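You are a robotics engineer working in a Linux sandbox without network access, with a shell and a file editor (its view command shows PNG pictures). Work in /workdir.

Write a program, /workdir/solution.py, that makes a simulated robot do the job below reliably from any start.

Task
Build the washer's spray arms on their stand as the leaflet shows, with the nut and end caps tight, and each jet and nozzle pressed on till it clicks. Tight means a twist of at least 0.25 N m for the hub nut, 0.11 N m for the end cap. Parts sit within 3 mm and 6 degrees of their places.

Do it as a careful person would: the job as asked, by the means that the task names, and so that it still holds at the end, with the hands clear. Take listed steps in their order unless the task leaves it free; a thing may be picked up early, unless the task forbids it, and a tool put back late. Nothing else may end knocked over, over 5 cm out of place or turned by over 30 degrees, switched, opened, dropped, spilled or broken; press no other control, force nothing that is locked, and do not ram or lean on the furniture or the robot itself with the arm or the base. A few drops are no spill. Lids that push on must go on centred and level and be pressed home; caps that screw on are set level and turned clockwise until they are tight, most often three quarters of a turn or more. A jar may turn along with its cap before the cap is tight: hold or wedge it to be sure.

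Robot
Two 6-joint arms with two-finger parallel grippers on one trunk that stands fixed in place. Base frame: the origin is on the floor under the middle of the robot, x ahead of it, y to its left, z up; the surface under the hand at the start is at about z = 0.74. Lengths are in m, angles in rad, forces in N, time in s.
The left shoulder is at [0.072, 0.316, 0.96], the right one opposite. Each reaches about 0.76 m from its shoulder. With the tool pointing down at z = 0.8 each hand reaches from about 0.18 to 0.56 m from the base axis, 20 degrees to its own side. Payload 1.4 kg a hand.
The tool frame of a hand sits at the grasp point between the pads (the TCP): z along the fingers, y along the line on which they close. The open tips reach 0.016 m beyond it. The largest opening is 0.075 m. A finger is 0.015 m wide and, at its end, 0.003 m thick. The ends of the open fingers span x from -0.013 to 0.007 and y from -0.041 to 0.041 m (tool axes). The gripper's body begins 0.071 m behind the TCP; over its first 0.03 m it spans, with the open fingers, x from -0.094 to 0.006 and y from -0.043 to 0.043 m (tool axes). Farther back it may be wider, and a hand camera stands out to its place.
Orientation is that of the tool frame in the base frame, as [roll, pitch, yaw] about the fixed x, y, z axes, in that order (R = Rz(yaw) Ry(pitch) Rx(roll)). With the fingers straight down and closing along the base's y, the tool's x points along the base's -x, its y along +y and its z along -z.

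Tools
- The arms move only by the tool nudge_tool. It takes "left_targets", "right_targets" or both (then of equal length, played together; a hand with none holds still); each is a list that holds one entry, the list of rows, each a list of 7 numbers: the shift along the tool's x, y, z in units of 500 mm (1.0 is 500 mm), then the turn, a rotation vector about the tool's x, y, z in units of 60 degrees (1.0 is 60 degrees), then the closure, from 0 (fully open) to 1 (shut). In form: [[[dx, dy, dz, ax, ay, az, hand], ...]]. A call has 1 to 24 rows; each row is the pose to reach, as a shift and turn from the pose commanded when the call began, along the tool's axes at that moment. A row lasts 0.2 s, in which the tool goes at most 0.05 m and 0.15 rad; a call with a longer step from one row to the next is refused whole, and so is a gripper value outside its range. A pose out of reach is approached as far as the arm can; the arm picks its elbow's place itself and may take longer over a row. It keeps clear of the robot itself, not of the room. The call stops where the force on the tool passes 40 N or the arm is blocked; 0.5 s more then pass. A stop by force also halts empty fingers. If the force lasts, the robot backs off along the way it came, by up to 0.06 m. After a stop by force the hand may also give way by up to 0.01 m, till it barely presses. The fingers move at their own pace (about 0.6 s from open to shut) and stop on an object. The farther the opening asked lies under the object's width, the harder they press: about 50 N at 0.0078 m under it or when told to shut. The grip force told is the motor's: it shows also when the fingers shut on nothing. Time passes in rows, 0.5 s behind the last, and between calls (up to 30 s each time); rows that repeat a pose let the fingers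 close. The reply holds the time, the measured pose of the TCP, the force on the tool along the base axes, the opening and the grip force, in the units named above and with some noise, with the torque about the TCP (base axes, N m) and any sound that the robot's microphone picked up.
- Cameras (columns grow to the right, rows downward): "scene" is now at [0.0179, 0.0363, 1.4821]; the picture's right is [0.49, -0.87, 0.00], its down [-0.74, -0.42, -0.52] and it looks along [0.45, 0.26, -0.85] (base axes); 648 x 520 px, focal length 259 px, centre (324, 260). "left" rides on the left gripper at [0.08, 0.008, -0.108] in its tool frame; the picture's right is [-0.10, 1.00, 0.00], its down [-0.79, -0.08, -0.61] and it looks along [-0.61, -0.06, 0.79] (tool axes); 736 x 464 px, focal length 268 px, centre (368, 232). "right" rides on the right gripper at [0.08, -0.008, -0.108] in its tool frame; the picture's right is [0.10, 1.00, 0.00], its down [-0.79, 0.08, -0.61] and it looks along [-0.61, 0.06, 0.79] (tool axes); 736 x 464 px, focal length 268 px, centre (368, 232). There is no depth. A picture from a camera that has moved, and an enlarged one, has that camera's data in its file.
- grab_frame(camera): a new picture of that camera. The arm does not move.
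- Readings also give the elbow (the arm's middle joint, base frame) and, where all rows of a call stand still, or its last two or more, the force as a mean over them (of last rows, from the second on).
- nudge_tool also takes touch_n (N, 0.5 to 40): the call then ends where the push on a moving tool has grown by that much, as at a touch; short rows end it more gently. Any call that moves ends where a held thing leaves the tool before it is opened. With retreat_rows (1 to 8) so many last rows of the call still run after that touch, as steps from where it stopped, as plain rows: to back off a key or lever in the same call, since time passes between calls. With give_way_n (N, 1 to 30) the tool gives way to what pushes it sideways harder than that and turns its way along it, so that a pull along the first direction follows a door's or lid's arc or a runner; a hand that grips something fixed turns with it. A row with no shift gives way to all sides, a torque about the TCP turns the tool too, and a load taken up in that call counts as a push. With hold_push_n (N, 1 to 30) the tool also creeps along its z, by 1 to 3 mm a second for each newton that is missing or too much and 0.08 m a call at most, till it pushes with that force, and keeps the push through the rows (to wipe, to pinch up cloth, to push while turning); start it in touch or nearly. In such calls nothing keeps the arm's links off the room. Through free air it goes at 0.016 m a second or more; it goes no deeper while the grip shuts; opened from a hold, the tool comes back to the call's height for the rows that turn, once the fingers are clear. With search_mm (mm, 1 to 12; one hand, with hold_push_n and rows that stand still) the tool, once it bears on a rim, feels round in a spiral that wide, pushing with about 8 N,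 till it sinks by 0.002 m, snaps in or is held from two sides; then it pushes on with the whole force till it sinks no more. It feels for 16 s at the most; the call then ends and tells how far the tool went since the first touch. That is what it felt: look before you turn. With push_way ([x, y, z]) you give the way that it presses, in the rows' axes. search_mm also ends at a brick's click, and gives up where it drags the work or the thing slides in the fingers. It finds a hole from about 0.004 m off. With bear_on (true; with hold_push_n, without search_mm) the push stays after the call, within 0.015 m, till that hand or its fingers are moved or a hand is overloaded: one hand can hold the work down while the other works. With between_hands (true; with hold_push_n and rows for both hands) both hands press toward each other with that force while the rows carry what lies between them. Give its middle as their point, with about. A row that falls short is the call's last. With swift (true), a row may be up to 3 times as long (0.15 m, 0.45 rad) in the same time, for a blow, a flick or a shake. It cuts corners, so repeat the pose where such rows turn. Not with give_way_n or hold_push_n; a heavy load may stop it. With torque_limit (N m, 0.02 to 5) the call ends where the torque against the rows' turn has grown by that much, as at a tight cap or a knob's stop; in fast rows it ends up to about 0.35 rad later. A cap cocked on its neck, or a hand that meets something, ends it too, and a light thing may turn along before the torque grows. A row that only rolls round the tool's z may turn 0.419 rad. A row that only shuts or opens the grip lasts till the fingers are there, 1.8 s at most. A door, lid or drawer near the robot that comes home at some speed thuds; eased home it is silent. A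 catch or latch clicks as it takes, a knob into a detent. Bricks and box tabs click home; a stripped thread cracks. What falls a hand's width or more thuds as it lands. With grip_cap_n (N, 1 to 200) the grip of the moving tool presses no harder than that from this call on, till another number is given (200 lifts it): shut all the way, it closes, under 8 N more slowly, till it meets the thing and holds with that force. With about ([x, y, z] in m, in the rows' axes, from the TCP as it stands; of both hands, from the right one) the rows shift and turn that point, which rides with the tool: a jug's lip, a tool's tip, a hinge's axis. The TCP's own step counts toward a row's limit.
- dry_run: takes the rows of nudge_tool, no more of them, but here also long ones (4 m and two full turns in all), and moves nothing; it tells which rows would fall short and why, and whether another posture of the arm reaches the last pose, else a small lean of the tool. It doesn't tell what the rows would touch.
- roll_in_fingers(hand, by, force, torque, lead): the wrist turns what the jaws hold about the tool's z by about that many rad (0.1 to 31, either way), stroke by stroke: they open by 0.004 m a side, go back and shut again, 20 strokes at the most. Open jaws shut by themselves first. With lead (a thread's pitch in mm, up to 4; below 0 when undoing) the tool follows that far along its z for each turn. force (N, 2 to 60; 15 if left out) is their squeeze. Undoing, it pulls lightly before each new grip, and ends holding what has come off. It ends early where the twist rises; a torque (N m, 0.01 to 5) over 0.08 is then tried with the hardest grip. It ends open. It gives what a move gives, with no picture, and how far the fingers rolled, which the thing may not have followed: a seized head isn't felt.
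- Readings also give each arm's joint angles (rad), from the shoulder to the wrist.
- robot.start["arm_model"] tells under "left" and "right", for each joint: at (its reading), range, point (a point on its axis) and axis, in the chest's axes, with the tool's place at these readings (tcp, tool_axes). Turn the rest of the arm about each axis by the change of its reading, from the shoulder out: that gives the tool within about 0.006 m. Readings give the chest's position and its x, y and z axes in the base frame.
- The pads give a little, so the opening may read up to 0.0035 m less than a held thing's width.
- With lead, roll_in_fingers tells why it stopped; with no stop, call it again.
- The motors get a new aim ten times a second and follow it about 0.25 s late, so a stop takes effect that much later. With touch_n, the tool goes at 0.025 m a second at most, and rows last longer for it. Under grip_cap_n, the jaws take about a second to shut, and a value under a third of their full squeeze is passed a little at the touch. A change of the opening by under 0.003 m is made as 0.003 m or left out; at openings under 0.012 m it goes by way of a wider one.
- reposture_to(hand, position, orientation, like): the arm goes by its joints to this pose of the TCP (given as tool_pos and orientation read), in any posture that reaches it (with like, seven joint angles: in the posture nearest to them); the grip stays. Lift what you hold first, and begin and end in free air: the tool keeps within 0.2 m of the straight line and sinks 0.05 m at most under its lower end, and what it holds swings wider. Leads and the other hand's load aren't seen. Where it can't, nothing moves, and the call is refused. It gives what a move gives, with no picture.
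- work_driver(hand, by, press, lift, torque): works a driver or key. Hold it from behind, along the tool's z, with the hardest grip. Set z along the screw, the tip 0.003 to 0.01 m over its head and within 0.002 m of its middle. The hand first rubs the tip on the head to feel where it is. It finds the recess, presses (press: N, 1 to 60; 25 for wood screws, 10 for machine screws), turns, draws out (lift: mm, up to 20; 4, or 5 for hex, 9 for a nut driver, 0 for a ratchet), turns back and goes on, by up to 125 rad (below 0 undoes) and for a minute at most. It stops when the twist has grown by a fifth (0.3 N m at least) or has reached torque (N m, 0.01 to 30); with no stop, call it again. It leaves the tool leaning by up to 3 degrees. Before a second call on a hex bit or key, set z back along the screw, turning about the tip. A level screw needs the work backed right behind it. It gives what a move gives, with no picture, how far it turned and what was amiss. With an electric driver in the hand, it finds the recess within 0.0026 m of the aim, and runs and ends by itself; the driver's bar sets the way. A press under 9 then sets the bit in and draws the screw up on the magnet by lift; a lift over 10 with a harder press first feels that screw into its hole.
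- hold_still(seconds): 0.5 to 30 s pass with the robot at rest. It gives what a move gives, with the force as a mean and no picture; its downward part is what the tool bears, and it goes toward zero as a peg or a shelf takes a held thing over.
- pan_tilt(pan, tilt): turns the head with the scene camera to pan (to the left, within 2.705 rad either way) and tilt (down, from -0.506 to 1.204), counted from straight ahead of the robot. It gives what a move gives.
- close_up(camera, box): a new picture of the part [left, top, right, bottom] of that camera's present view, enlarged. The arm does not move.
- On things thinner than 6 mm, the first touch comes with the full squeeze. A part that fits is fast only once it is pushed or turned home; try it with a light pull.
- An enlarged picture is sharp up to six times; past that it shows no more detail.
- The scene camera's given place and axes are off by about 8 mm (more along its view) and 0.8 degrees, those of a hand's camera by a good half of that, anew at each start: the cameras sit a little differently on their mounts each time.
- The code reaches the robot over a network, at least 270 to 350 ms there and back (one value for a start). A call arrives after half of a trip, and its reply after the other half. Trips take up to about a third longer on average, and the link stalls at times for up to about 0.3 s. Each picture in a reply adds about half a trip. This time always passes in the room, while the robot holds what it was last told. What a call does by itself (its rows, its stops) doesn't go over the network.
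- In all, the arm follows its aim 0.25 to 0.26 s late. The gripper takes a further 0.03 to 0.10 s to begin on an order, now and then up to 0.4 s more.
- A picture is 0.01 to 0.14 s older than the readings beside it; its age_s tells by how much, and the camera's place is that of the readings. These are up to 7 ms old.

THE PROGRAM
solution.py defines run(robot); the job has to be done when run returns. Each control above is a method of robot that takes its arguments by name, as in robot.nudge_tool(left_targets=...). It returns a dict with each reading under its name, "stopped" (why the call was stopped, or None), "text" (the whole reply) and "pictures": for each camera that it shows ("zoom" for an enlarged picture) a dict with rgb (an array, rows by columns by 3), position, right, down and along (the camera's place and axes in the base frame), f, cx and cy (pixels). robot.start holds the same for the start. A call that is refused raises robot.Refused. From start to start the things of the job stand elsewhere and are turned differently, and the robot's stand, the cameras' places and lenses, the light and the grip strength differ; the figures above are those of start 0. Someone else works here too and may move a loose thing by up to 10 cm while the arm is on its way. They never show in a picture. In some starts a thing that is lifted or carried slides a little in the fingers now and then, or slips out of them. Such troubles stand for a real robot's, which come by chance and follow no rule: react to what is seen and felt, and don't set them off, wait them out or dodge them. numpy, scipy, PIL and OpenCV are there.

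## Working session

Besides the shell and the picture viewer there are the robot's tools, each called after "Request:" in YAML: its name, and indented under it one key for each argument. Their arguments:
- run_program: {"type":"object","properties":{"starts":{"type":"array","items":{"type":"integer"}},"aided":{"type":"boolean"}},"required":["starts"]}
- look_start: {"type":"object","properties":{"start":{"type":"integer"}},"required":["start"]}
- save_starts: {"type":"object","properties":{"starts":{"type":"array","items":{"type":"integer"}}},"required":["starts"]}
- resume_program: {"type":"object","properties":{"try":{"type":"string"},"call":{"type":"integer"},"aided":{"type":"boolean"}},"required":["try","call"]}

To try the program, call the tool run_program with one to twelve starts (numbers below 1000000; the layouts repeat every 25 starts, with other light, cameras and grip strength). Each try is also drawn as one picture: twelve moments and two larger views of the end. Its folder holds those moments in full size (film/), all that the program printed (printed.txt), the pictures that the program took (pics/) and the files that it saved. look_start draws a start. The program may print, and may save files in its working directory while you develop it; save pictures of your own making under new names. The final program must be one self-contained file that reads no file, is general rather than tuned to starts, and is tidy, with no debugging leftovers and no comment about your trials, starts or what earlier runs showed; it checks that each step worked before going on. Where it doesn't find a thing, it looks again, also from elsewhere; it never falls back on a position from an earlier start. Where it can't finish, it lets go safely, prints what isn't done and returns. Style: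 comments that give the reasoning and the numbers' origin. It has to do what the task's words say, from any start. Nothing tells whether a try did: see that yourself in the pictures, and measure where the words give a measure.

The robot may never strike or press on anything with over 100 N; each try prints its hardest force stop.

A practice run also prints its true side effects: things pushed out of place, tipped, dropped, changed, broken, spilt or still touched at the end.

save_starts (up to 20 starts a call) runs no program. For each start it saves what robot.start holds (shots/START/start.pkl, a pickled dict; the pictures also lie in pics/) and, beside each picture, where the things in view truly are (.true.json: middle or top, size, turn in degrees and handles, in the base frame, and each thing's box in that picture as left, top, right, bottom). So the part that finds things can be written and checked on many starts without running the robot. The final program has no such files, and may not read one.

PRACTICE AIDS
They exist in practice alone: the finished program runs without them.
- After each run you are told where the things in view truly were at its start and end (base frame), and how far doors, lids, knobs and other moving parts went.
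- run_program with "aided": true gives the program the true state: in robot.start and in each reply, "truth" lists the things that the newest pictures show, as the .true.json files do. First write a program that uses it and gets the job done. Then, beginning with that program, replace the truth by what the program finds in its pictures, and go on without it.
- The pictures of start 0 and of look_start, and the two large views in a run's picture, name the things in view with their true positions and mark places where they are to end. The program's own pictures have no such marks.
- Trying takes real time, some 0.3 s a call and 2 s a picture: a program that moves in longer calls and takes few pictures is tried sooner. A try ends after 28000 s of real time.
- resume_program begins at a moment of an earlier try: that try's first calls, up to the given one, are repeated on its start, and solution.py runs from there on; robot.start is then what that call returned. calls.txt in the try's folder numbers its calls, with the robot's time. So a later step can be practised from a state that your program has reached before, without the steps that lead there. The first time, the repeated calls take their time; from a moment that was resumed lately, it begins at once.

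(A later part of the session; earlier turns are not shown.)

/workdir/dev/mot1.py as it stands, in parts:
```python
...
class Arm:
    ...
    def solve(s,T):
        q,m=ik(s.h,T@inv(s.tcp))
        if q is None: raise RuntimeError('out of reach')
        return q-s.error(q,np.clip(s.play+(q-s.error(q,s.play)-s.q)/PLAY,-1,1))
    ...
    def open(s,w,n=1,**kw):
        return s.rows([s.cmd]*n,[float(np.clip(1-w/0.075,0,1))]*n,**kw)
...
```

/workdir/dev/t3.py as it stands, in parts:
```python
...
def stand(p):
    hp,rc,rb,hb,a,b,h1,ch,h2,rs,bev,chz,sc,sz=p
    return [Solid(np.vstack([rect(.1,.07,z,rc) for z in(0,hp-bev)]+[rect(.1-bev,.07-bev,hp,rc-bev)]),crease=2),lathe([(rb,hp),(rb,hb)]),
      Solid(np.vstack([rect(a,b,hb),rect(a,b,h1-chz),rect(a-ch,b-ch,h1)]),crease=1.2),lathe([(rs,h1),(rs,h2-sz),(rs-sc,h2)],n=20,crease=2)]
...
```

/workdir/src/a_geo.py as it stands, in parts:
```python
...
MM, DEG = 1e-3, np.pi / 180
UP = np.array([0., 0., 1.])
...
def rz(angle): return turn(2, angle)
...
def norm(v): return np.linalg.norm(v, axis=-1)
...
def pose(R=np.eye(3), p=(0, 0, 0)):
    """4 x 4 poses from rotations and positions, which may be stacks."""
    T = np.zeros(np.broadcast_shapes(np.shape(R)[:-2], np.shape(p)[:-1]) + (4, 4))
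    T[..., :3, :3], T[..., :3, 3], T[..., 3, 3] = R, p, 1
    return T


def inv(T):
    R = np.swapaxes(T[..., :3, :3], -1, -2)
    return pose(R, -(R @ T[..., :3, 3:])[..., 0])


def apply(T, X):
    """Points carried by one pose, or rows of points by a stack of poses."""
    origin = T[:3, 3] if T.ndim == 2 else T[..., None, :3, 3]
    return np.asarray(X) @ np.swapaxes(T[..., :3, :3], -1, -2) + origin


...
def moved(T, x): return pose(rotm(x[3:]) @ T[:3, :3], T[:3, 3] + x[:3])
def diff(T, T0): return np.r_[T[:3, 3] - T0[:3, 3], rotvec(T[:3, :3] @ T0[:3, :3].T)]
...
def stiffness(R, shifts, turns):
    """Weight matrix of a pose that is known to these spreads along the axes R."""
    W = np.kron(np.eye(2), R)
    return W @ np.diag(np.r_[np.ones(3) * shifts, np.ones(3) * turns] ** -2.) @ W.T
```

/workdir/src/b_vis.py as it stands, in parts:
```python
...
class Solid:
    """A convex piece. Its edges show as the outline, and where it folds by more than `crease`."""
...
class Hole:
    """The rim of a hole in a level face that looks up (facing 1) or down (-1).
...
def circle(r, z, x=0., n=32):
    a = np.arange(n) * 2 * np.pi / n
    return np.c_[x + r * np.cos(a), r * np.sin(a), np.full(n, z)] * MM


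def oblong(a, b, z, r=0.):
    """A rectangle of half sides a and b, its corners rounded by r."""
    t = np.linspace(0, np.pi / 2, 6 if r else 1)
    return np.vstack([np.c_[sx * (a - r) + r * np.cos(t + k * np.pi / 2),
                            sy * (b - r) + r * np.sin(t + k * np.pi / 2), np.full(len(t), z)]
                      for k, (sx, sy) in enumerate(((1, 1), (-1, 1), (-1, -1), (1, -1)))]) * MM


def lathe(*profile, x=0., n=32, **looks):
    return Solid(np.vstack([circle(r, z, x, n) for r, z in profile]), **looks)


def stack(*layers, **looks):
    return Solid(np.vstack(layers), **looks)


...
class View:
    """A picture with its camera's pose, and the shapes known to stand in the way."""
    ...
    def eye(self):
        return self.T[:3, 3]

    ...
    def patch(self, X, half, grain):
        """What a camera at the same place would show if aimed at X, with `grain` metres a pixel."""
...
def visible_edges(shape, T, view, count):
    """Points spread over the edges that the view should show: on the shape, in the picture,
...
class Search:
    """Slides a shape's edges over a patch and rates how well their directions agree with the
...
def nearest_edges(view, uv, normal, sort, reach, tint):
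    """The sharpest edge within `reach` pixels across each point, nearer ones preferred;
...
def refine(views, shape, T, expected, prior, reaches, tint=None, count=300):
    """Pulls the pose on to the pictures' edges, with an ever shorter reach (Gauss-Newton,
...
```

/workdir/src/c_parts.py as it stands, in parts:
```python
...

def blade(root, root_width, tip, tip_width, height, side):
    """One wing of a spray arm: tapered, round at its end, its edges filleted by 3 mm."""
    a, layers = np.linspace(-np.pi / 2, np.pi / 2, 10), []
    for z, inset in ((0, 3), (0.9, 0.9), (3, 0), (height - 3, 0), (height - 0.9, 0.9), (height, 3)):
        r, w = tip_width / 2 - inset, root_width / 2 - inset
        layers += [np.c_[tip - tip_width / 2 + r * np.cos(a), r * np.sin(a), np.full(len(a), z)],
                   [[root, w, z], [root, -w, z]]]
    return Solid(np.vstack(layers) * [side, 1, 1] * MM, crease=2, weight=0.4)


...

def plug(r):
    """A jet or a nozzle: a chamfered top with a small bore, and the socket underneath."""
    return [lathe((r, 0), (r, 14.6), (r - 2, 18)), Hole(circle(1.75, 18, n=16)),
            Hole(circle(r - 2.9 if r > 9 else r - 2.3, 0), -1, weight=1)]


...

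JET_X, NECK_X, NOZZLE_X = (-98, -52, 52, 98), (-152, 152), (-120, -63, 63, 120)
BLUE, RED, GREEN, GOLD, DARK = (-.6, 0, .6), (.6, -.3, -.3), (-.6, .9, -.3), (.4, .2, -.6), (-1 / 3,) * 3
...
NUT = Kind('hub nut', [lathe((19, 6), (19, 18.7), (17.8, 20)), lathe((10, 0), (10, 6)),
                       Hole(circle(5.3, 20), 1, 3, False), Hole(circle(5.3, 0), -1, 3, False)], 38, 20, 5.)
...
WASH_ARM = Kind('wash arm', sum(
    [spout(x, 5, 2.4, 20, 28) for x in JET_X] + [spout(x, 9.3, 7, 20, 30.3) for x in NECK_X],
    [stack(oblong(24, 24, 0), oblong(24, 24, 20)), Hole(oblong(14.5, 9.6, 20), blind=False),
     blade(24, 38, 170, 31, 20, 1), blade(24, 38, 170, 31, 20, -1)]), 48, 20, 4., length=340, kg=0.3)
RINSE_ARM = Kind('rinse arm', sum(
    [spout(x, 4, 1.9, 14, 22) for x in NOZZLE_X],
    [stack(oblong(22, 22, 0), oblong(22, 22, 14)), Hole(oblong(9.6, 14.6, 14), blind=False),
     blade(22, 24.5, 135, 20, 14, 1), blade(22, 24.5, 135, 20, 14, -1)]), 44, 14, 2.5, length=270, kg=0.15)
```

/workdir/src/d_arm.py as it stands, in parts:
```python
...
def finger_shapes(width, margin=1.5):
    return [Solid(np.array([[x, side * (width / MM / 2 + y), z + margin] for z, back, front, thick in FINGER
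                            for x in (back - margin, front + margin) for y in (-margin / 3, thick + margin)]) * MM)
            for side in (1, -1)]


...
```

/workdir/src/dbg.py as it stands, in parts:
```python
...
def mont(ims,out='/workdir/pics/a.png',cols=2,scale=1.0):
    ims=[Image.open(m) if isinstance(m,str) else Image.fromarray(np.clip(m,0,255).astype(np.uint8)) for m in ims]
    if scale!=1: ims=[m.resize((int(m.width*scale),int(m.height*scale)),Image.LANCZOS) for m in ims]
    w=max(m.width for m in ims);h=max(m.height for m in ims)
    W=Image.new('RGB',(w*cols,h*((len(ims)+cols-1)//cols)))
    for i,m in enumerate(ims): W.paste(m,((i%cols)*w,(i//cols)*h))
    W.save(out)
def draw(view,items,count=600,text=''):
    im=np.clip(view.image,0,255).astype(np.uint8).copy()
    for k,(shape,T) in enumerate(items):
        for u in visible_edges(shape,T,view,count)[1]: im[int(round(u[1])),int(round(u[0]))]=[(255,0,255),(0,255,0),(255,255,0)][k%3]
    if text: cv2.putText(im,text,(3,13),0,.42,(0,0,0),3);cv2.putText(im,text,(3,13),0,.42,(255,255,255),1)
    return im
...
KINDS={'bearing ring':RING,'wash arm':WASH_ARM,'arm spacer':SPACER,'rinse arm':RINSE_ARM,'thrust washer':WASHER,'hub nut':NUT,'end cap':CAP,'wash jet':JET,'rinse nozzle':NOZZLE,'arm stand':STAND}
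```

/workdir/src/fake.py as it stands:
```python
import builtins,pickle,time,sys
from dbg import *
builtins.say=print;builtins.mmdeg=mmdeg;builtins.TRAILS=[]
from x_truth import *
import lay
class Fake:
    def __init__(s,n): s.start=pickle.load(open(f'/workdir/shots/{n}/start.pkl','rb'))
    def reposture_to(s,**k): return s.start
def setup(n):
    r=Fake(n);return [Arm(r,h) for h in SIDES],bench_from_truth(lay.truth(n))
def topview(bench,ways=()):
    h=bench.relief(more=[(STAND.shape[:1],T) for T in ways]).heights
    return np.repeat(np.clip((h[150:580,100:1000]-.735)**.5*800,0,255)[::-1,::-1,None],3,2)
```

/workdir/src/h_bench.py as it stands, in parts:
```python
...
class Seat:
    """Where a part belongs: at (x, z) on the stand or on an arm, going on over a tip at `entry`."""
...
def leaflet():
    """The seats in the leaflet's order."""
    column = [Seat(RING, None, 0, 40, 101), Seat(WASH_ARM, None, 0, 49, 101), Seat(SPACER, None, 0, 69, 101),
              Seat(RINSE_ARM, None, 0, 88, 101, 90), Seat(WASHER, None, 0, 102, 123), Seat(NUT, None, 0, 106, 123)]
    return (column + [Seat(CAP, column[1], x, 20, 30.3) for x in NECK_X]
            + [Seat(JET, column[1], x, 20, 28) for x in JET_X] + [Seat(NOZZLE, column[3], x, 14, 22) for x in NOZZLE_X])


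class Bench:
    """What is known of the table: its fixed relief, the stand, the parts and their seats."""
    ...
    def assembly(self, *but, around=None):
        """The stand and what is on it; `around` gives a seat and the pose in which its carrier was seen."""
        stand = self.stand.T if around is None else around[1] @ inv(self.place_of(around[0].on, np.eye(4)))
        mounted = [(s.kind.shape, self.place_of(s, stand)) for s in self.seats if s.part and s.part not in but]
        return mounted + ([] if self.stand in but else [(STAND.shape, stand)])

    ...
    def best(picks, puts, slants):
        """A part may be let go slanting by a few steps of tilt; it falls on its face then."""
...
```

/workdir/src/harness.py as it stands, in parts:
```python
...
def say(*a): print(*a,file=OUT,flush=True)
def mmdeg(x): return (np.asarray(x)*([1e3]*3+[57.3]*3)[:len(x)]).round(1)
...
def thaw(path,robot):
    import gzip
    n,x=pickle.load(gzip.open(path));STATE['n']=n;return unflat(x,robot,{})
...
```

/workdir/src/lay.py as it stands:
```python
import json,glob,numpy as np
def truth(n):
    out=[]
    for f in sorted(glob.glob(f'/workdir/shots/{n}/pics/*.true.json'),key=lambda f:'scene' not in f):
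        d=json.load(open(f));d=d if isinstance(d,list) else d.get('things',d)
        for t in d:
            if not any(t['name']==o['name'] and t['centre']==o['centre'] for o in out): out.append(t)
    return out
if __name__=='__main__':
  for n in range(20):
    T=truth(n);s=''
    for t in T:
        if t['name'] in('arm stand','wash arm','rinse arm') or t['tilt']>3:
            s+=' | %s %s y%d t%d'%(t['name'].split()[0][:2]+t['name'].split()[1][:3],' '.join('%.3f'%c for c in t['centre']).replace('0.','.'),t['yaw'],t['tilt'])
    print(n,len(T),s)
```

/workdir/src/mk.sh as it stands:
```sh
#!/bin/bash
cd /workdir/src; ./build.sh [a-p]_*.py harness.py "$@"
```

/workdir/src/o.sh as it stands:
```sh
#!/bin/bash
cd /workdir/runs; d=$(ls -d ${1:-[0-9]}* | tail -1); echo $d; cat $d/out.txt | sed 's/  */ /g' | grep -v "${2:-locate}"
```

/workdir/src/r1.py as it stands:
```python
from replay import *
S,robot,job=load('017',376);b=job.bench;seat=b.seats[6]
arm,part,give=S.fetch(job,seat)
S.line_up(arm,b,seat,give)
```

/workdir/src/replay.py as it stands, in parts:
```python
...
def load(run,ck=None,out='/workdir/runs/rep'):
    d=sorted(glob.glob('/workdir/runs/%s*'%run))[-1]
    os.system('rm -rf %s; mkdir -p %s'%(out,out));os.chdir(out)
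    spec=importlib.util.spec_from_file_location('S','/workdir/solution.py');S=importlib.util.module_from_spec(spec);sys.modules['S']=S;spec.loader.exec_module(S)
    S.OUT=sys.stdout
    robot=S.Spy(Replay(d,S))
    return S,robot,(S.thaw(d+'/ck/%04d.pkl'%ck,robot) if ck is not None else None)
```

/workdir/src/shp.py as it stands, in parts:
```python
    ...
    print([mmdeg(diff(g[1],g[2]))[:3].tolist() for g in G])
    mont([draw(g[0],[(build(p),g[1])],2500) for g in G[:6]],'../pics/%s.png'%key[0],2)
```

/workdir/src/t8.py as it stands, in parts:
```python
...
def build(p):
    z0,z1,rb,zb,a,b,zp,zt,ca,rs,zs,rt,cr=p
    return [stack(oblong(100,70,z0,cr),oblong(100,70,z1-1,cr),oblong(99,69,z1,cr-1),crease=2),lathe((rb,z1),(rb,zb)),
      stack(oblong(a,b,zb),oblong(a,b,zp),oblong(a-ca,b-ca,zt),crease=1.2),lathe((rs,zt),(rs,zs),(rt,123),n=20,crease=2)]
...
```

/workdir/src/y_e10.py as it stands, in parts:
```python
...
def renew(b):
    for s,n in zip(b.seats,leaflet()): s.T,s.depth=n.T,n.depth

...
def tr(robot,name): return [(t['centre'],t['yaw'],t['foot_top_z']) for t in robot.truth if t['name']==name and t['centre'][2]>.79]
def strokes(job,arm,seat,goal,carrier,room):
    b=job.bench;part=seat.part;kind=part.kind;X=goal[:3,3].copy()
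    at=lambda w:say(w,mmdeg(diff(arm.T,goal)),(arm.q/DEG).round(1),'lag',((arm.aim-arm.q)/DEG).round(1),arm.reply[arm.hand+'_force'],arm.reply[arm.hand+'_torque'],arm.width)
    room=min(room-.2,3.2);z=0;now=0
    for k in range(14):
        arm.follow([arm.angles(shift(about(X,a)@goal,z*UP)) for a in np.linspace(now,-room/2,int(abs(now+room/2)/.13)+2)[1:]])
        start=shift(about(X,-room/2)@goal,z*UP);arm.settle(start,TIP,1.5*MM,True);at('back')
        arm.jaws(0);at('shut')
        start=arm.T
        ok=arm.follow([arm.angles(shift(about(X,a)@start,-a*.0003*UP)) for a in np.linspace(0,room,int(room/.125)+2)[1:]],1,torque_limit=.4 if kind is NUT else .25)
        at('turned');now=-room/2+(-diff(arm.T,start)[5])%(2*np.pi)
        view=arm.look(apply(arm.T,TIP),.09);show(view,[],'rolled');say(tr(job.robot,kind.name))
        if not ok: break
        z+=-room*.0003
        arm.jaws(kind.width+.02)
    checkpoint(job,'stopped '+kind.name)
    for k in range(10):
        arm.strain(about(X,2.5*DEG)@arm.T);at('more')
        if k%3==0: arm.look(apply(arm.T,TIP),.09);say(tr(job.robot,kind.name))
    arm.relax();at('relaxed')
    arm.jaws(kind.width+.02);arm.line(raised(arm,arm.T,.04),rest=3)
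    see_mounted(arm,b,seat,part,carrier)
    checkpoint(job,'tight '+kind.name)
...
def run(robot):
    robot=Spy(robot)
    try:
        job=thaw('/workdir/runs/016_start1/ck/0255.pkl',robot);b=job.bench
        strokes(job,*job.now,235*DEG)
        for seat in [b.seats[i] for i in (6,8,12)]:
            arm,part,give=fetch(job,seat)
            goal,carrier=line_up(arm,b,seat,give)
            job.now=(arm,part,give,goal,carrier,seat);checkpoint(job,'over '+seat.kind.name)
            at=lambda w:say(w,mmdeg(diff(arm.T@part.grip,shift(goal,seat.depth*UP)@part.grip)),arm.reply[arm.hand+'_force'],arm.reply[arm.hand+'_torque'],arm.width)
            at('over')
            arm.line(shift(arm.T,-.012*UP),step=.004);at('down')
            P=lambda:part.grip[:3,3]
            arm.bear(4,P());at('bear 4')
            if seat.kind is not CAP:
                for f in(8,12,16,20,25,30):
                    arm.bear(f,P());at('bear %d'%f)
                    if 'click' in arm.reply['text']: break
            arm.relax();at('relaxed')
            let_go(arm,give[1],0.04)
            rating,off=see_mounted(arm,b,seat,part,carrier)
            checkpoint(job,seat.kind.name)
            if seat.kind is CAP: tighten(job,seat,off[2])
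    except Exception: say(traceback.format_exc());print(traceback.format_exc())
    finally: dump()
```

Request:
resume_program:
  try: "017_start1"
  call: 376

```text
start 1: the program ran to its end; ended at 888 s after 60 calls; force stops 0; side effects: none; picture: runs/018_start1/film.png
truly, at the start (base frame, m): arm stand middle [0.458, 0.048, 0.802], turned 108.0 degrees; bearing ring middle [0.542, 0.449, 0.752], turned -14.0 degrees; wash arm middle [0.545, 0.29, 0.772], turned 0.0 degrees; arm spacer middle [0.718, -0.311, 0.757], turned 24.0 degrees; rinse arm middle [0.545, -0.17, 0.768], turned 0.0 degrees; thrust washer middle [0.505, -0.3, 0.76], turned -90.0 degrees; hub nut middle [0.38, -0.277, 0.758], turned 39.0 degrees; end cap middle [0.41, 0.42, 0.757], turned -90.0 degrees; end cap middle [0.46, 0.4, 0.757], turned -141.0 degrees; wash jet middle [0.333, 0.431, 0.749], turned 56.0 degrees; wash jet middle [0.47, 0.355, 0.757], turned -90.0 degrees; wash jet middle [0.674, 0.444, 0.757], turned -60.0 degrees; rinse nozzle middle [0.458, -0.324, 0.757], turned -103.0 degrees; rinse nozzle middle [0.507, -0.097, 0.749], turned 66.0 degrees; rinse nozzle middle [0.51, -0.238, 0.757], turned -84.0 degrees; rinse nozzle middle [0.673, -0.251, 0.757], turned -102.0 degrees
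truly, at the end (base frame, m): arm stand middle [0.364, 0.059, 0.802], turned 108.0 degrees; bearing ring middle [0.364, 0.061, 0.784], turned -76.0 degrees; wash arm middle [0.365, 0.06, 0.804], turned -73.0 degrees; arm spacer middle [0.363, 0.059, 0.818], turned 96.0 degrees; rinse arm middle [0.364, 0.059, 0.838], turned 16.0 degrees; thrust washer middle [0.364, 0.058, 0.843], turned -58.0 degrees; hub nut middle [0.364, 0.059, 0.855], turned 158.0 degrees; end cap middle [0.41, 0.42, 0.757], turned -90.0 degrees; end cap middle [0.46, 0.4, 0.757], turned -141.0 degrees; wash jet middle [0.333, 0.431, 0.749], turned 56.0 degrees; wash jet middle [0.47, 0.355, 0.757], turned -90.0 degrees; wash jet middle [0.53, 0.355, 0.757], turned -90.0 degrees; wash jet middle [0.674, 0.444, 0.757], turned -60.0 degrees; rinse nozzle middle [0.458, -0.324, 0.757], turned -103.0 degrees; rinse nozzle middle [0.507, -0.097, 0.749], turned 66.0 degrees; rinse nozzle middle [0.51, -0.238, 0.757], turned -84.0 degrees
```

```bash
cd /workdir/src; ./o.sh 018 | cut -c1-300; ls /workdir/runs/018*/views | wc -l
```

```text
018_start1
=== checkpoint looked call 436 t 887
36
```

```bash
cd /workdir/src; cat >> dbg.py <<'E'
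def loadview(f):
    d=pickle.load(open(f,'rb'));v=View(cv2.imdecode(d['image'],1).astype(np.float32),d['f'],d['centre'],d['T'])
    for k in d:
        if type(d[k]) is tuple and d[k][:1]==('@kind',): d[k]=[K for K in KINDS.values() if K.name==d[k][1]][0]
    return v,d
E
python - <<'E'
from dbg import *
F=sorted(glob.glob('../runs/018*/views/*arm1*'))
mont([loadview(f)[0].image[:,100:640] for f in F],cols=5,scale=.7)
E
```

```text
(no output)
```

View /workdir/pics/a.png

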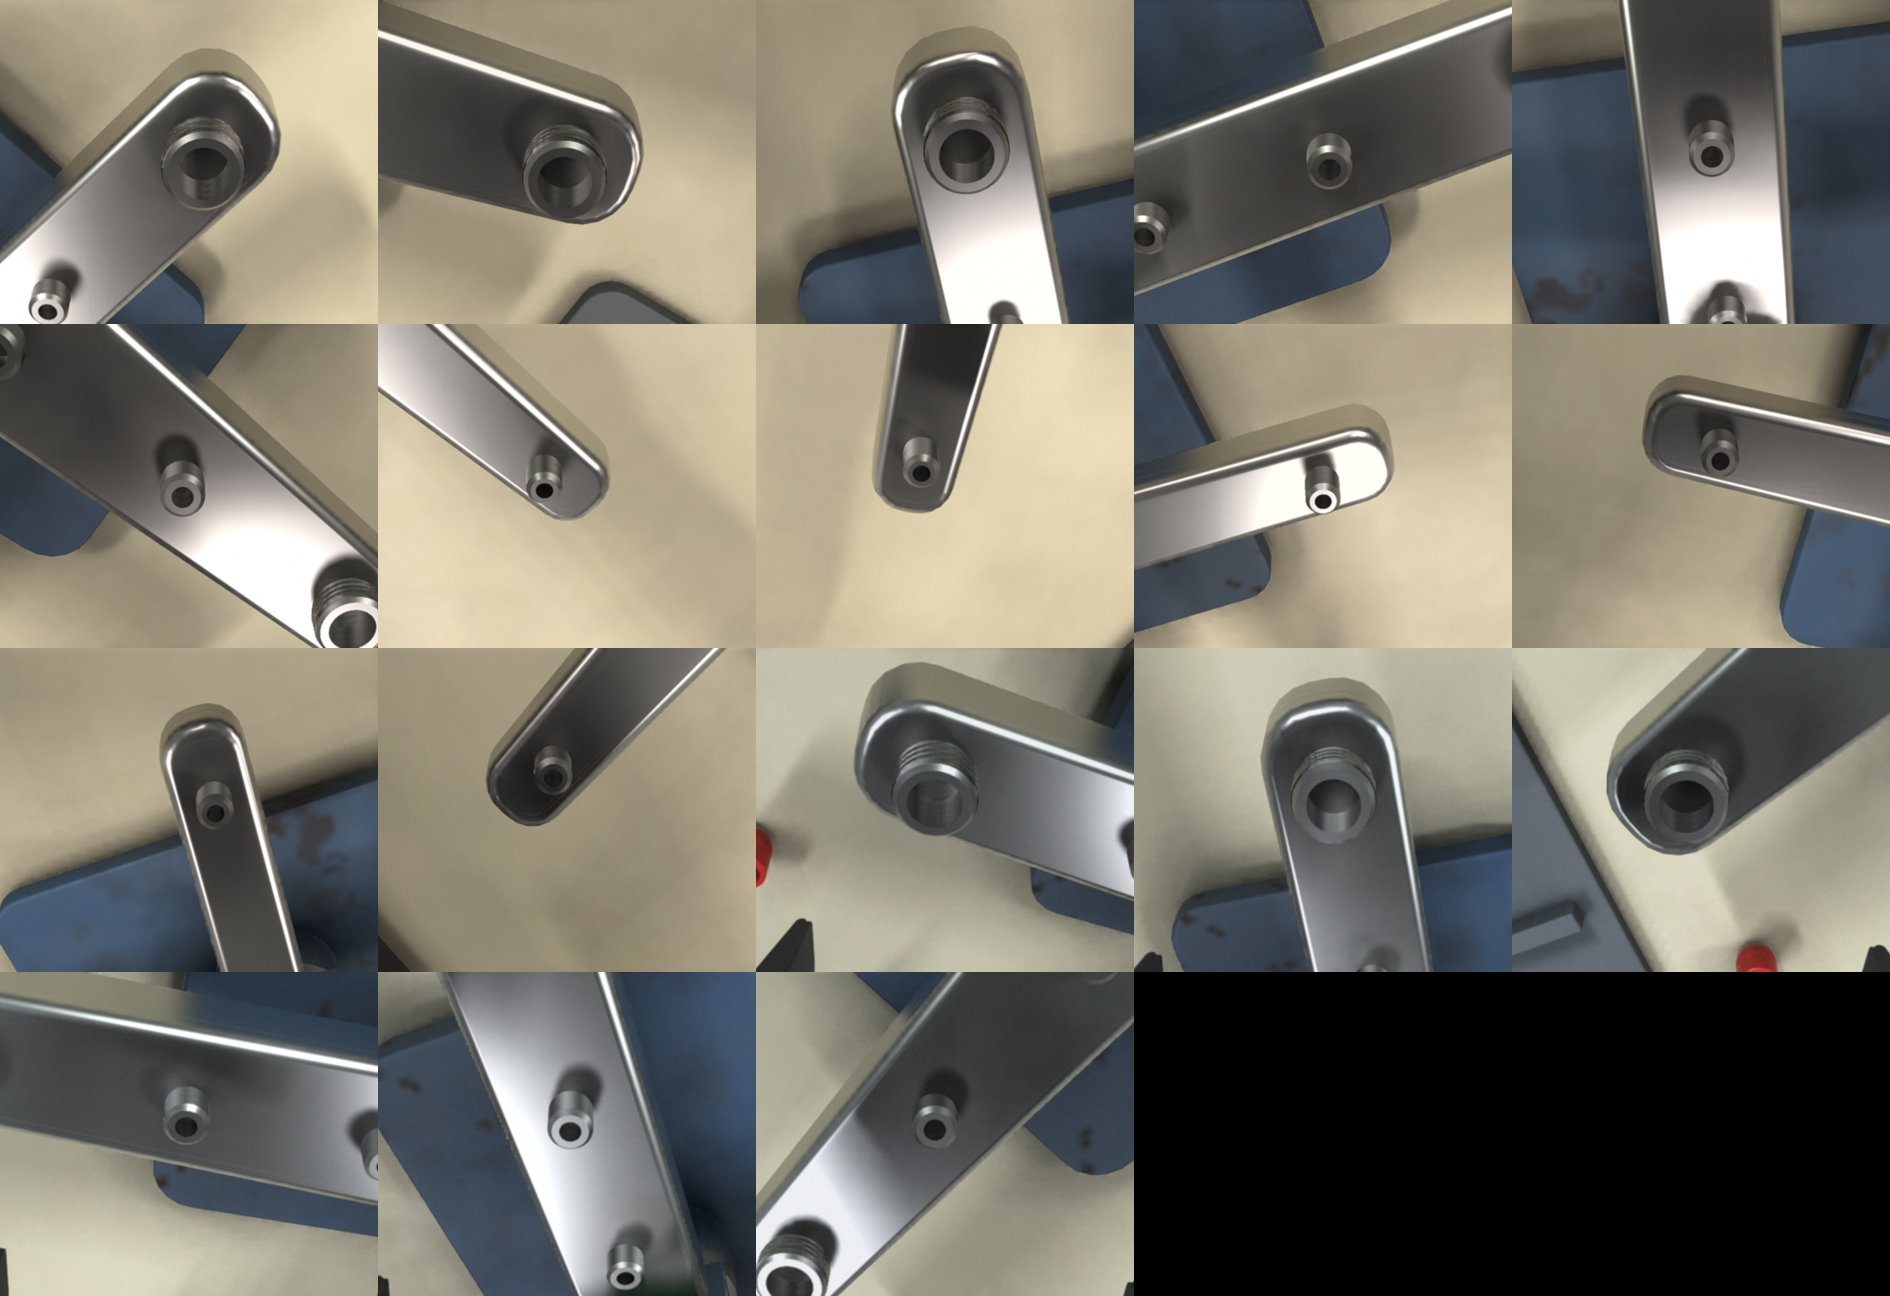

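```bash
cd /workdir/src; cat > shp2.py <<'E'
from fake import *
from scipy.spatial import cKDTree
def fit_shape(G,build,p,psig,prior,reaches,count=600,tint=None):
    """G: list of [views,T,T0]; p in mm"""
    p=np.array(p,float);p0=p.copy();free=[i for i in range(len(p)) if psig[i]>0]
    for reach in reaches:
        M=build(p);Ms=[build(p+.1*np.eye(len(p))[i]) for i in free]
        H=np.diag(1/np.array(psig)[free]**2);b=-H@(p-p0)[free];back=[];rs=[]
        for g in G:
            vs,T,T0=g;T=g[1]=refine(vs,M,T,T0,prior,[reach],tint,count)[0];HH=0;bb=0
            for v in vs:
                X,uv,nrm,sort=visible_edges(M,T,v,count)
                if len(X)<8: continue
                W=apply(T,X);px=max(2,reach*v.f/norm(W.mean(0)-v.eye))
                at,sl=nearest_edges(v,uv,nrm,sort,px,tint);r=np.sum((at-uv)*nrm,1)
                c=apply(inv(v.T),W);gg=(np.c_[nrm,-np.sum(nrm*c[:,:2],1)/c[:,2]]*v.f/c[:,2:])@v.T[:3,:3].T;J=np.c_[gg,np.cross(W-T[:3,3],gg)]
                h=v.hiders;v.hiders=[]
                def off(m):
                    X2,u2,n2,s2=visible_edges(m,T,v,count*4);k=cKDTree(np.c_[u2,s2*100,n2*4,X2*3e3]).query(np.c_[uv,sort*100,nrm*4,X*3e3])[1]
                    return np.sum((u2[k]-uv)*n2[k],1)
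                o0=off(M);lim=2.5e-3*v.f/c[:,2];Js=[(off(m)-o0)/.1 for m in Ms];Js=[np.where(np.abs(j)<lim,j,0) for j in Js];v.hiders=h
                sc=max(.5,.25*px);A=np.c_[J,np.array(Js).T];w=np.clip(sl-.5,0,1)/(1+(r/sc)**2)**2/sc**2*min(1,40/len(r));rs.append(np.median(np.abs(r)))
                HH=HH+A.T@(A*w[:,None]);bb=bb+A.T@(r*w)
            HH[:6,:6]+=prior;bb[:6]-=prior@diff(T,T0)
            K=np.linalg.solve(HH[:6,:6],np.c_[HH[:6,6:],bb[:6]]);H+=HH[6:,6:]-HH[6:,:6]@K[:,:-1];b+=bb[6:]-HH[6:,:6]@K[:,-1];back.append((g,K))
        dp=1.5*np.linalg.solve(H,b);p[free]+=dp
        for g,K in back: g[1]=moved(g[1],K[:,-1]-K[:,:-1]@dp)
        print(p.round(2),'med',np.median(rs).round(2),flush=True)
    print('sd',np.sqrt(np.diag(np.linalg.inv(H))).round(2),flush=True)
    return p
def blade2(root,root_width,tip,tip_width,corner,height,side,fil=3):
    a,layers=np.linspace(0,np.pi/2,5),[]
    for z,inset in ((0,1),(.3,.3),(1,0)):
      for zz in(z*fil,height-z*fil):
        r,w=corner-inset*fil,root_width/2-inset*fil
        for s in(1,-1): layers+=[np.c_[tip-corner+r*np.cos(a),s*(tip_width/2-corner+r*np.sin(a)),np.full(len(a),zz)],[[root,s*w,zz]]]
    return Solid(np.vstack(layers)*[side,1,1]*MM,crease=2,weight=.4)
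def spout2(x,r,bore,foot,top,ch,cv): return [lathe((r,foot),(r,top-cv),(r-ch,top),x=x,n=20,crease=.5),Hole(circle(bore,top,x,20),weight=3)]
def arm(p):
    hx,hy,H,ax,ay,w0,x1,w1,cr,fil,xa,xb,rn,rb,zn,ch,cv=p[:17]
    M=sum([spout2(x,rn,rb,H,zn,ch,cv) for x in(-xb,-xa,xa,xb)],[stack(oblong(hx,hy,0),oblong(hx,hy,H)),Hole(oblong(ax,ay,H),blind=False),blade2(hx,w0,x1,w1,cr,H,1,fil),blade2(hx,w0,x1,w1,cr,H,-1,fil)])
    if len(p)>17: M+=spout2(p[17],p[18],p[19],H,*p[20:])+spout2(-p[17],p[18],p[19],H,*p[20:])
    return M
if __name__=='__main__':
    K=[WASH_ARM,RINSE_ARM][int(sys.argv[1])]
    p=[[24,24,20,14.5,9.6,38,170,30,12,3,52,98,5,2.4,28,1,1.2,152,9.3,6.4,30,1,1.2],[22,22,14,9.6,14.6,24.5,135,20,8,3,63,120,4,1.9,22,.9,1.2]][int(sys.argv[1])]
    sig=np.full(len(p),1.);sig[[0,1,2,3,4,6]]=0
    G=[];S=pose(rz(108*DEG),[.364,.059,.74]);B=Bench(None,S,[])
    for s in B.seats[:6]: s.part=s
    for f in sorted(glob.glob('../runs/018*/views/*arm0*')):
        v,d=loadview(f)
        if d['kind'] is not K: continue
        n=int(f.split('/')[-1][:4]);v1=loadview(f.replace('%04d_arm0'%n,'%04d_arm1'%(n+1)))[0]
        T0=d['pose'];seat=B.seats[1 if K is WASH_ARM else 3];B.stand.T=T0@inv(seat.T)
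        v.hiders=v1.hiders=[(finger_shapes(d['width']),d['tool'])]+B.assembly(seat)
        se=Search(v.patch((T0@d['seat'])[:3,3],.15,.8*MM));T=max((se.best(arm(p),moved(T0,np.r_[v.T[:3,2]*dd,UP*a*DEG]),.012) for dd in(-.006,-.003,0,.003,.006) for a in(-3,-1.5,0,1.5,3)),key=lambda x:x[0])[1]
        T=refine([v],arm(p),T,T0,stiffness(np.eye(3),.005,[.012,.012,.03]),[.003,.002,.0015],None,1200)[0]
        G.append([[v,v1],T,T0])
    p=fit_shape(G,arm,p,sig,stiffness(np.eye(3),.005,[.012,.012,.03]),[.0015,.0015,.001,.001,.0007,.0007,.0005,.0005],1200)
    print([mmdeg(diff(g[1],g[2])).tolist() for g in G])
    mont([draw(g[0][1],[(arm(p),g[1])],3000)[:,100:640] for g in G[:12]],'../pics/%s.png'%'wr'[int(sys.argv[1])],4,.9)
E
(time python shp2.py 0 > w1.txt 2>&1 &  python shp2.py 1 > w2.txt 2>&1; wait); cat w1.txt w2.txt
```

```text
[ 24.    24.    20.    14.5    9.6   37.99 170.    30.38  12.48   2.9   51.81  97.85   5.04   2.33  27.94   0.99   1.15 151.93   9.18   5.95  30.08   0.95   1.3 ] med 0.66
[ 24.    24.    20.    14.5    9.6   38.01 170.    30.61  12.6    2.66  51.77  97.83   5.06   2.33  27.9    1.     1.11 151.98   9.14   5.92  30.     1.01   1.23] med 0.52
[ 24.    24.    20.    14.5    9.6   38.   170.    30.76  12.7    2.57  51.77  97.87   5.07   2.37  27.86   1.02   1.09 152.03   9.12   5.94  29.95   1.04   1.17] med 0.43
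[ 24.    24.    20.    14.5    9.6   37.99 170.    30.8   12.83   2.59  51.76  97.86   5.07   2.38  27.84   1.02   1.07 152.     9.12   5.94  29.93   1.04   1.15] med 0.34
[ 24.    24.    20.    14.5    9.6   38.02 170.    30.86  12.84   2.67  51.77  97.87   5.07   2.4   27.82   1.02   1.06 152.     9.11   5.95  29.91   1.04   1.13] med 0.33
[ 24.    24.    20.    14.5    9.6   38.06 170.    30.89  12.91   2.73  51.77  97.87   5.07   2.4   27.81   1.02   1.06 151.99   9.11   5.95  29.9    1.04   1.12] med 0.31
[ 24.    24.    20.    14.5    9.6   38.04 170.    30.91  12.91   2.74  51.8   97.88   5.07   2.41  27.81   1.02   1.05 151.98   9.1    5.96  29.9    1.04   1.11] med 0.3
[ 24.    24.    20.    14.5    9.6   38.07 170.    30.93  12.95   2.78  51.8   97.88   5.07   2.41  27.81   1.02   1.05 151.97   9.1    5.96  29.9    1.04   1.11] med 0.3
sd [0.13 0.1  0.23 0.13 0.08 0.09 0.02 0.02 0.07 0.03 0.06 0.09 0.02 0.02 0.08 0.03 0.06]
[[1.2, 1.0, -1.7, -0.1, 0.2, -1.1], [0.7, 1.6, -1.8, 0.3, 0.5, -1.0], [2.0, 0.8, -0.3, -0.1, -0.2, -1.2], [0.6, 1.2, -1.4, -0.0, 0.3, -1.2], [0.5, 0.6, -1.4, -0.2, 0.3, -1.2], [0.4, 1.5, -1.3, 0.1, 0.4, -1.1], [2.8, -1.7, -1.3, -0.2, -0.1, -1.4], [-0.3, -0.6, -1.3, 0.0, 0.0, -0.9], [1.1, -1.4, -1.9, -0.2, 0.1, -1.2], [0.9, -0.1, -0.4, 0.1, -0.1, -1.0], [0.4, 0.9, -1.0, 0.2, 0.1, -1.0], [1.3, -1.3, -2.1, -0.4, 0.1, -1.3]]
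[ 22.    22.    14.     9.6   14.6   24.06 135.    19.73   7.82   2.74  62.91 119.74   4.09   1.89  21.99   1.05   1.13] med 0.45
[ 22.    22.    14.     9.6   14.6   24.03 135.    19.71   7.76   2.79  62.82 119.53   4.09   1.89  21.96   1.05   1.04] med 0.4
[ 22.    22.    14.     9.6   14.6   24.08 135.    19.71   7.65   2.81  62.77 119.45   4.1    1.92  21.91   1.04   1.03] med 0.34
[ 22.    22.    14.     9.6   14.6   24.1  135.    19.72   7.48   2.86  62.73 119.35   4.1    1.92  21.9    1.05   1.04] med 0.28
[ 22.    22.    14.     9.6   14.6   24.17 135.    19.73   7.36   2.91  62.72 119.32   4.09   1.93  21.89   1.04   1.03] med 0.28
[ 22.    22.    14.     9.6   14.6   24.18 135.    19.75   7.25   2.96  62.67 119.25   4.09   1.93  21.88   1.04   1.04] med 0.25
[ 22.    22.    14.     9.6   14.6   24.19 135.    19.72   7.17   2.95  62.63 119.18   4.09   1.94  21.86   1.04   1.02] med 0.25
[ 22.    22.    14.     9.6   14.6   24.18 135.    19.71   7.12   2.95  62.63 119.16   4.09   1.93  21.87   1.04   1.03] med 0.24
sd [0.19 0.11 0.27 0.15 0.13 0.11 0.02 0.02 0.09 0.03 0.06]
[[-0.4, -0.4, -3.6, 0.4, -0.0, -2.5], [0.5, 0.6, -2.4, -0.0, 0.0, -2.5], [-0.4, -0.4, -2.7, 0.3, 0.1, -2.5], [2.5, 1.1, -1.9, 0.3, 0.1, -2.4], [2.5, 1.1, -1.8, 0.1, 0.0, -2.4], [1.2, 1.1, -2.4, 0.4, 0.1, -2.4]]
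real	0m54.348s
user	1m15.400s
sys	0m0.251s
```

View /workdir/pics/w.png

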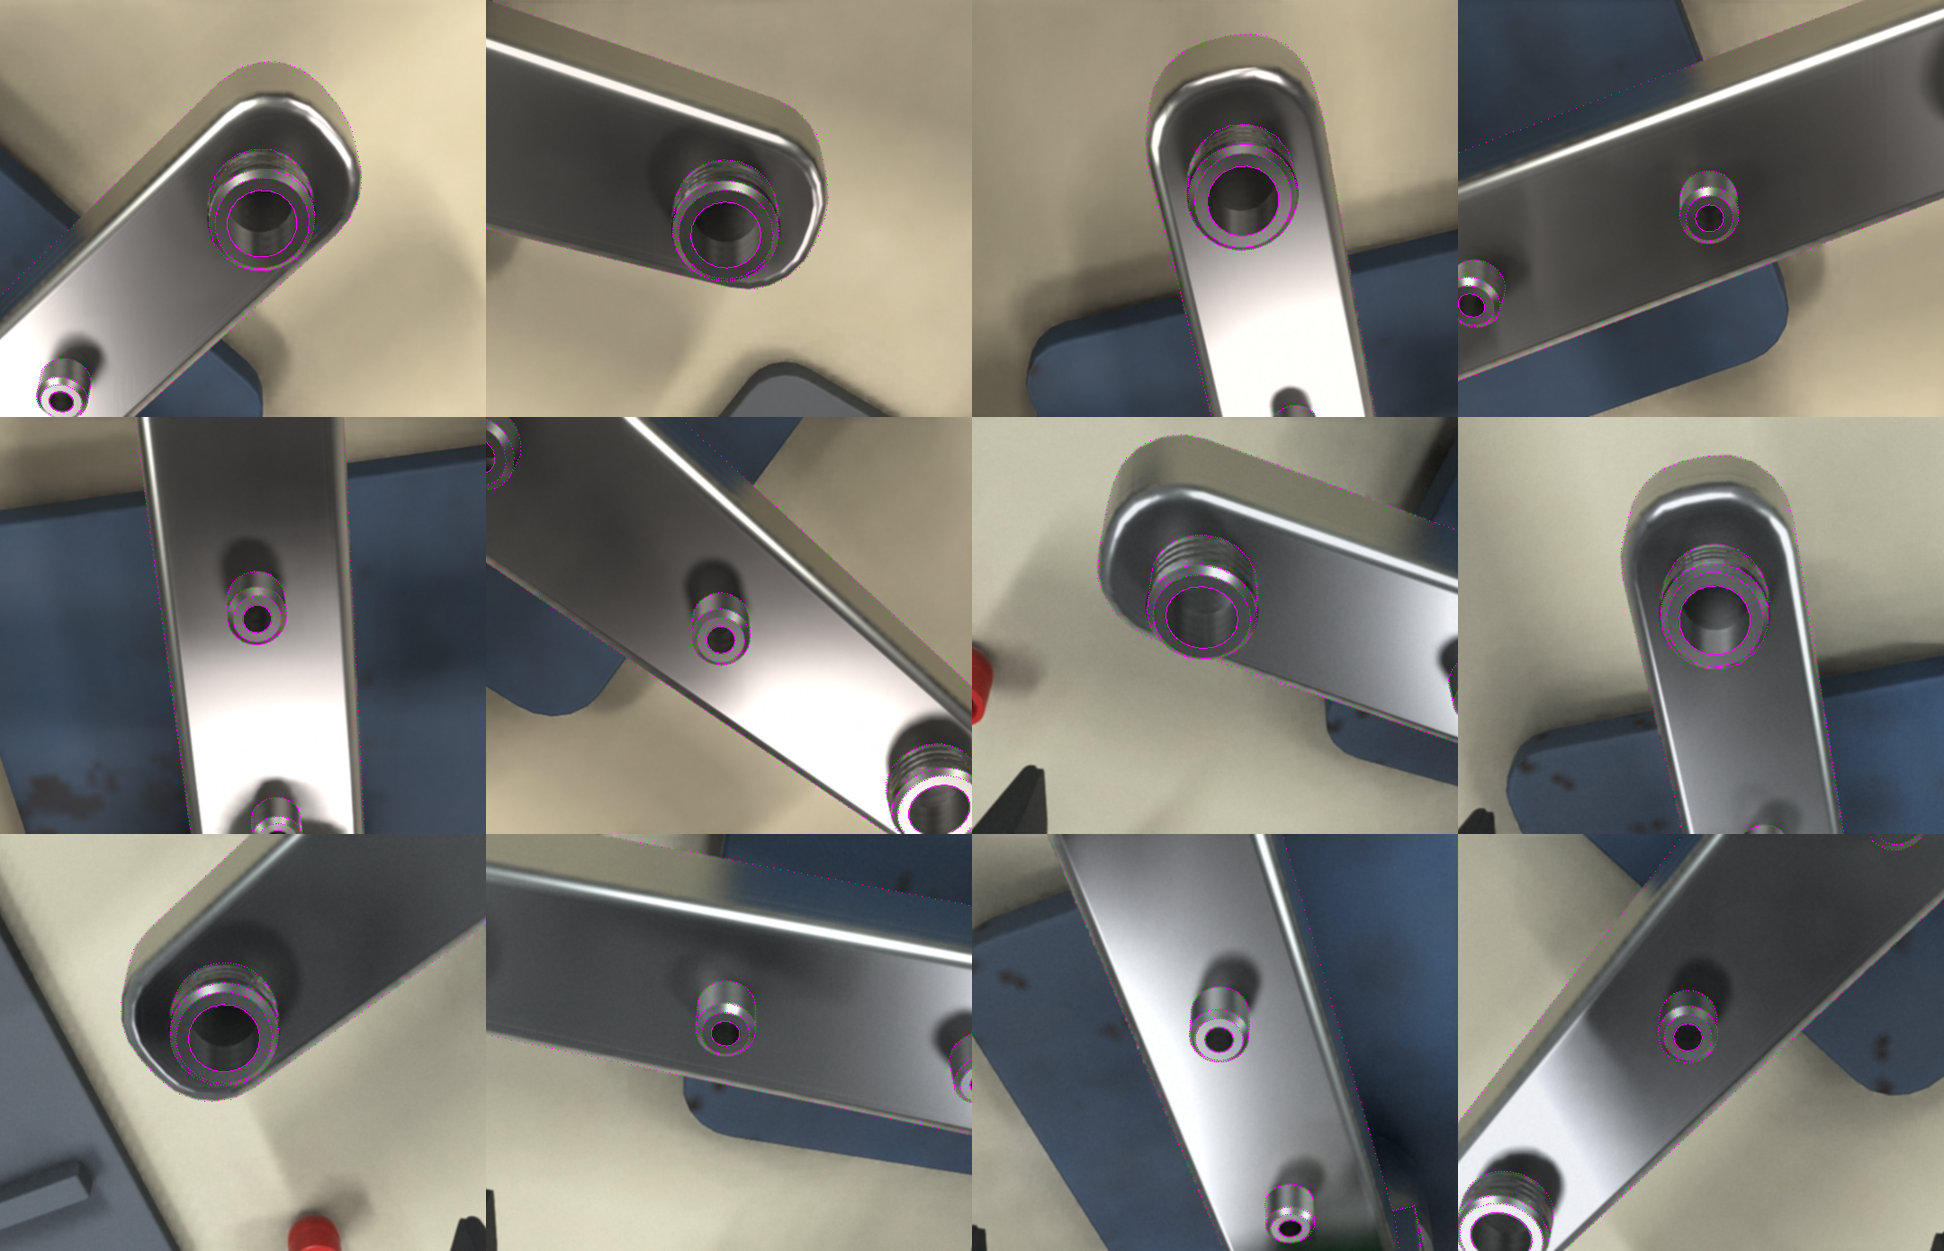

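```bash
cd /workdir/src; python - <<'E'
s=open('c_parts.py').read()
a=s.index("def blade(");b=s.index("def plug(")
s=s[:a]+'''def blade(root, root_width, tip, tip_width, corner, height, side):
    """One wing of a spray arm: tapered, with round corners, its edges filleted by 3 mm."""
    a, layers = np.linspace(0, np.pi / 2, 5), []
    for z, inset in ((0, 3), (0.9, 0.9), (3, 0), (height - 3, 0), (height - 0.9, 0.9), (height, 3)):
        r, w = corner - inset, root_width / 2 - inset
        half = np.vstack([np.c_[tip - corner + r * np.cos(a), tip_width / 2 - corner + r * np.sin(a), np.full(len(a), z)],
                          [root, w, z]])
        layers += [half, half * [1, -1, 1]]
    return Solid(np.vstack(layers) * [side, 1, 1] * MM, crease=2, weight=0.4)


def spout(x, r, bore, foot, top):
    """A nipple or a threaded neck on an arm, chamfered by 1 mm."""
    return [lathe((r, foot), (r, top - 1.05), (r - 1.05, top), x=x, n=20), Hole(circle(bore, top, x, 20), weight=3)]


'''+s[b:]
s=s.replace("(-120, -63, 63, 120)","(-119.1, -62.6, 62.6, 119.1)").replace("(-98, -52, 52, 98)","(-97.9, -51.8, 51.8, 97.9)")
s=s.replace("spout(x, 5, 2.4, 20, 28)","spout(x, 5.05, 2.4, 20, 27.8)").replace("spout(x, 9.3, 7, 20, 30.3)","spout(x, 9.1, 6, 20, 29.9)").replace("spout(x, 4, 1.9, 14, 22)","spout(x, 4.1, 1.9, 14, 21.9)")
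s=s.replace("blade(24, 38, 170, 31, 20, 1), blade(24, 38, 170, 31, 20, -1)","blade(24, 38, 170, 31, 13, 20, 1), blade(24, 38, 170, 31, 13, 20, -1)")
s=s.replace("blade(22, 24.5, 135, 20, 14, 1), blade(22, 24.5, 135, 20, 14, -1)","blade(22, 24.2, 135, 19.7, 7, 14, 1), blade(22, 24.2, 135, 19.7, 7, 14, -1)")
open('c_parts.py','w').write(s)
s=open('h_bench.py').read()
s=s.replace("x, 20, 30.3)","x, 20, 30)").replace("Seat(NUT, None, 0, 106, 123)","Seat(NUT, None, 0, 105.5, 123)")
open('h_bench.py','w').write(s)
s=open('y_e10.py').read()
s=s.replace('''job=thaw('/workdir/runs/016_start1/ck/0255.pkl',robot);b=job.bench
        strokes(job,*job.now,235*DEG)''','''job=thaw('/workdir/runs/017_start1/ck/0376.pkl',robot);b=job.bench;renew(b)''')
s=s.replace("for i in (6,8,12)]","for i in (8,12,6)]").replace("range(10):\n        arm.strain","range(7):\n        arm.strain")
s=s.replace("            rating,off=see","            say(tr(robot,'wash jet'),tr(robot,'rinse nozzle'),tr(robot,'end cap'))\n            rating,off=see")
open('y_e10.py','w').write(s)
E
./mk.sh x_truth.py y_e10.py; python r1.py 2>&1 | grep -v locate| head -8 | cut -c1-200
```

```text
   inspect end cap 0.86 [-1.7  1.   1.2] [-0.0188 -0.0067  0.9998] ground 0.7489
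   plan end cap 3.8 left tilts [16, 15] roomy 1 1 to None
   hover end cap 0.89 [ 0.4  1.5 -0.3  0.  -0.1 -0.1]
   shut 0.0268 52.2 [-1.8  0.4 -0.6  0.2  0.1 -0.2]
   grip end cap 0.83 0.88 change [ 0.8 -0.1  1.5  0.1  0.5 -0. ] middle [-0.9 -0.1 13.9] sd [0.1 0.1 0.1 0.2 0.1 1.2] width 0.0268
   guide 0.92 [-0.2  1.8 -1.4  0.1  0.1 -0.8] sd [0.4 0.2 0.9 0.3 0.2 0.1]
Traceback (most recent call last):
  File "/workdir/src/r1.py", line 4, in <module>
```

Request:
resume_program:
  try: "017_start1"
  call: 376
  aided: true

```text
start 1: the program ran to its end; ended at 874 s after 50 calls; force stops 0; side effects: wa nozzle1 is still touched; picture: runs/019_start1/film.png
truly, at the start (base frame, m): arm stand middle [0.458, 0.048, 0.802], turned 108.0 degrees; bearing ring middle [0.542, 0.449, 0.752], turned -14.0 degrees; wash arm middle [0.545, 0.29, 0.772], turned 0.0 degrees; arm spacer middle [0.718, -0.311, 0.757], turned 24.0 degrees; rinse arm middle [0.545, -0.17, 0.768], turned 0.0 degrees; thrust washer middle [0.505, -0.3, 0.76], turned -90.0 degrees; hub nut middle [0.38, -0.277, 0.758], turned 39.0 degrees; end cap middle [0.41, 0.42, 0.757], turned -90.0 degrees; end cap middle [0.46, 0.4, 0.757], turned -141.0 degrees; wash jet middle [0.333, 0.431, 0.749], turned 56.0 degrees; wash jet middle [0.47, 0.355, 0.757], turned -90.0 degrees; wash jet middle [0.674, 0.444, 0.757], turned -60.0 degrees; rinse nozzle middle [0.458, -0.324, 0.757], turned -103.0 degrees; rinse nozzle middle [0.507, -0.097, 0.749], turned 66.0 degrees; rinse nozzle middle [0.51, -0.238, 0.757], turned -84.0 degrees; rinse nozzle middle [0.673, -0.251, 0.757], turned -102.0 degrees
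truly, at the end (base frame, m): arm stand middle [0.364, 0.059, 0.802], turned 108.0 degrees; bearing ring middle [0.364, 0.061, 0.784], turned -76.0 degrees; wash arm middle [0.365, 0.06, 0.804], turned -72.0 degrees; arm spacer middle [0.364, 0.059, 0.818], turned 97.0 degrees; rinse arm middle [0.364, 0.059, 0.838], turned 16.0 degrees; thrust washer middle [0.364, 0.058, 0.843], turned -58.0 degrees; hub nut middle [0.364, 0.059, 0.855], turned 158.0 degrees; end cap middle [0.41, 0.42, 0.757], turned -90.0 degrees; end cap middle [0.46, 0.4, 0.757], turned -141.0 degrees; wash jet middle [0.333, 0.431, 0.749], turned 56.0 degrees; wash jet middle [0.393, -0.029, 0.821], turned 156.0 degrees; wash jet middle [0.53, 0.355, 0.757], turned -90.0 degrees; wash jet middle [0.674, 0.444, 0.757], turned -60.0 degrees; rinse nozzle middle [0.458, -0.324, 0.757], turned -103.0 degrees; rinse nozzle middle [0.293, 0.579, 0.784], turned 65.0 degrees; rinse nozzle middle [0.51, -0.238, 0.757], turned -84.0 degrees
Traceback (most recent call last):
  File "solution.py", line 1645, in run
    arm,part,give=fetch(job,seat)
                  ~~~~~^^^^^^^^^^
  File "solution.py", line 1601, in fetch
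    put(arm,b,give,T)
    ~~~^^^^^^^^^^^^^^
  File "solution.py", line 1353, in put
    see_grip(arm)
    ~~~~~~~~^^^^^
  File "solution.py", line 1310, in see_grip
    raise Trouble('the %s is no longer in the fingers' % kind.name)
<run_path>.Trouble: the nozzle is no longer in the fingers
```

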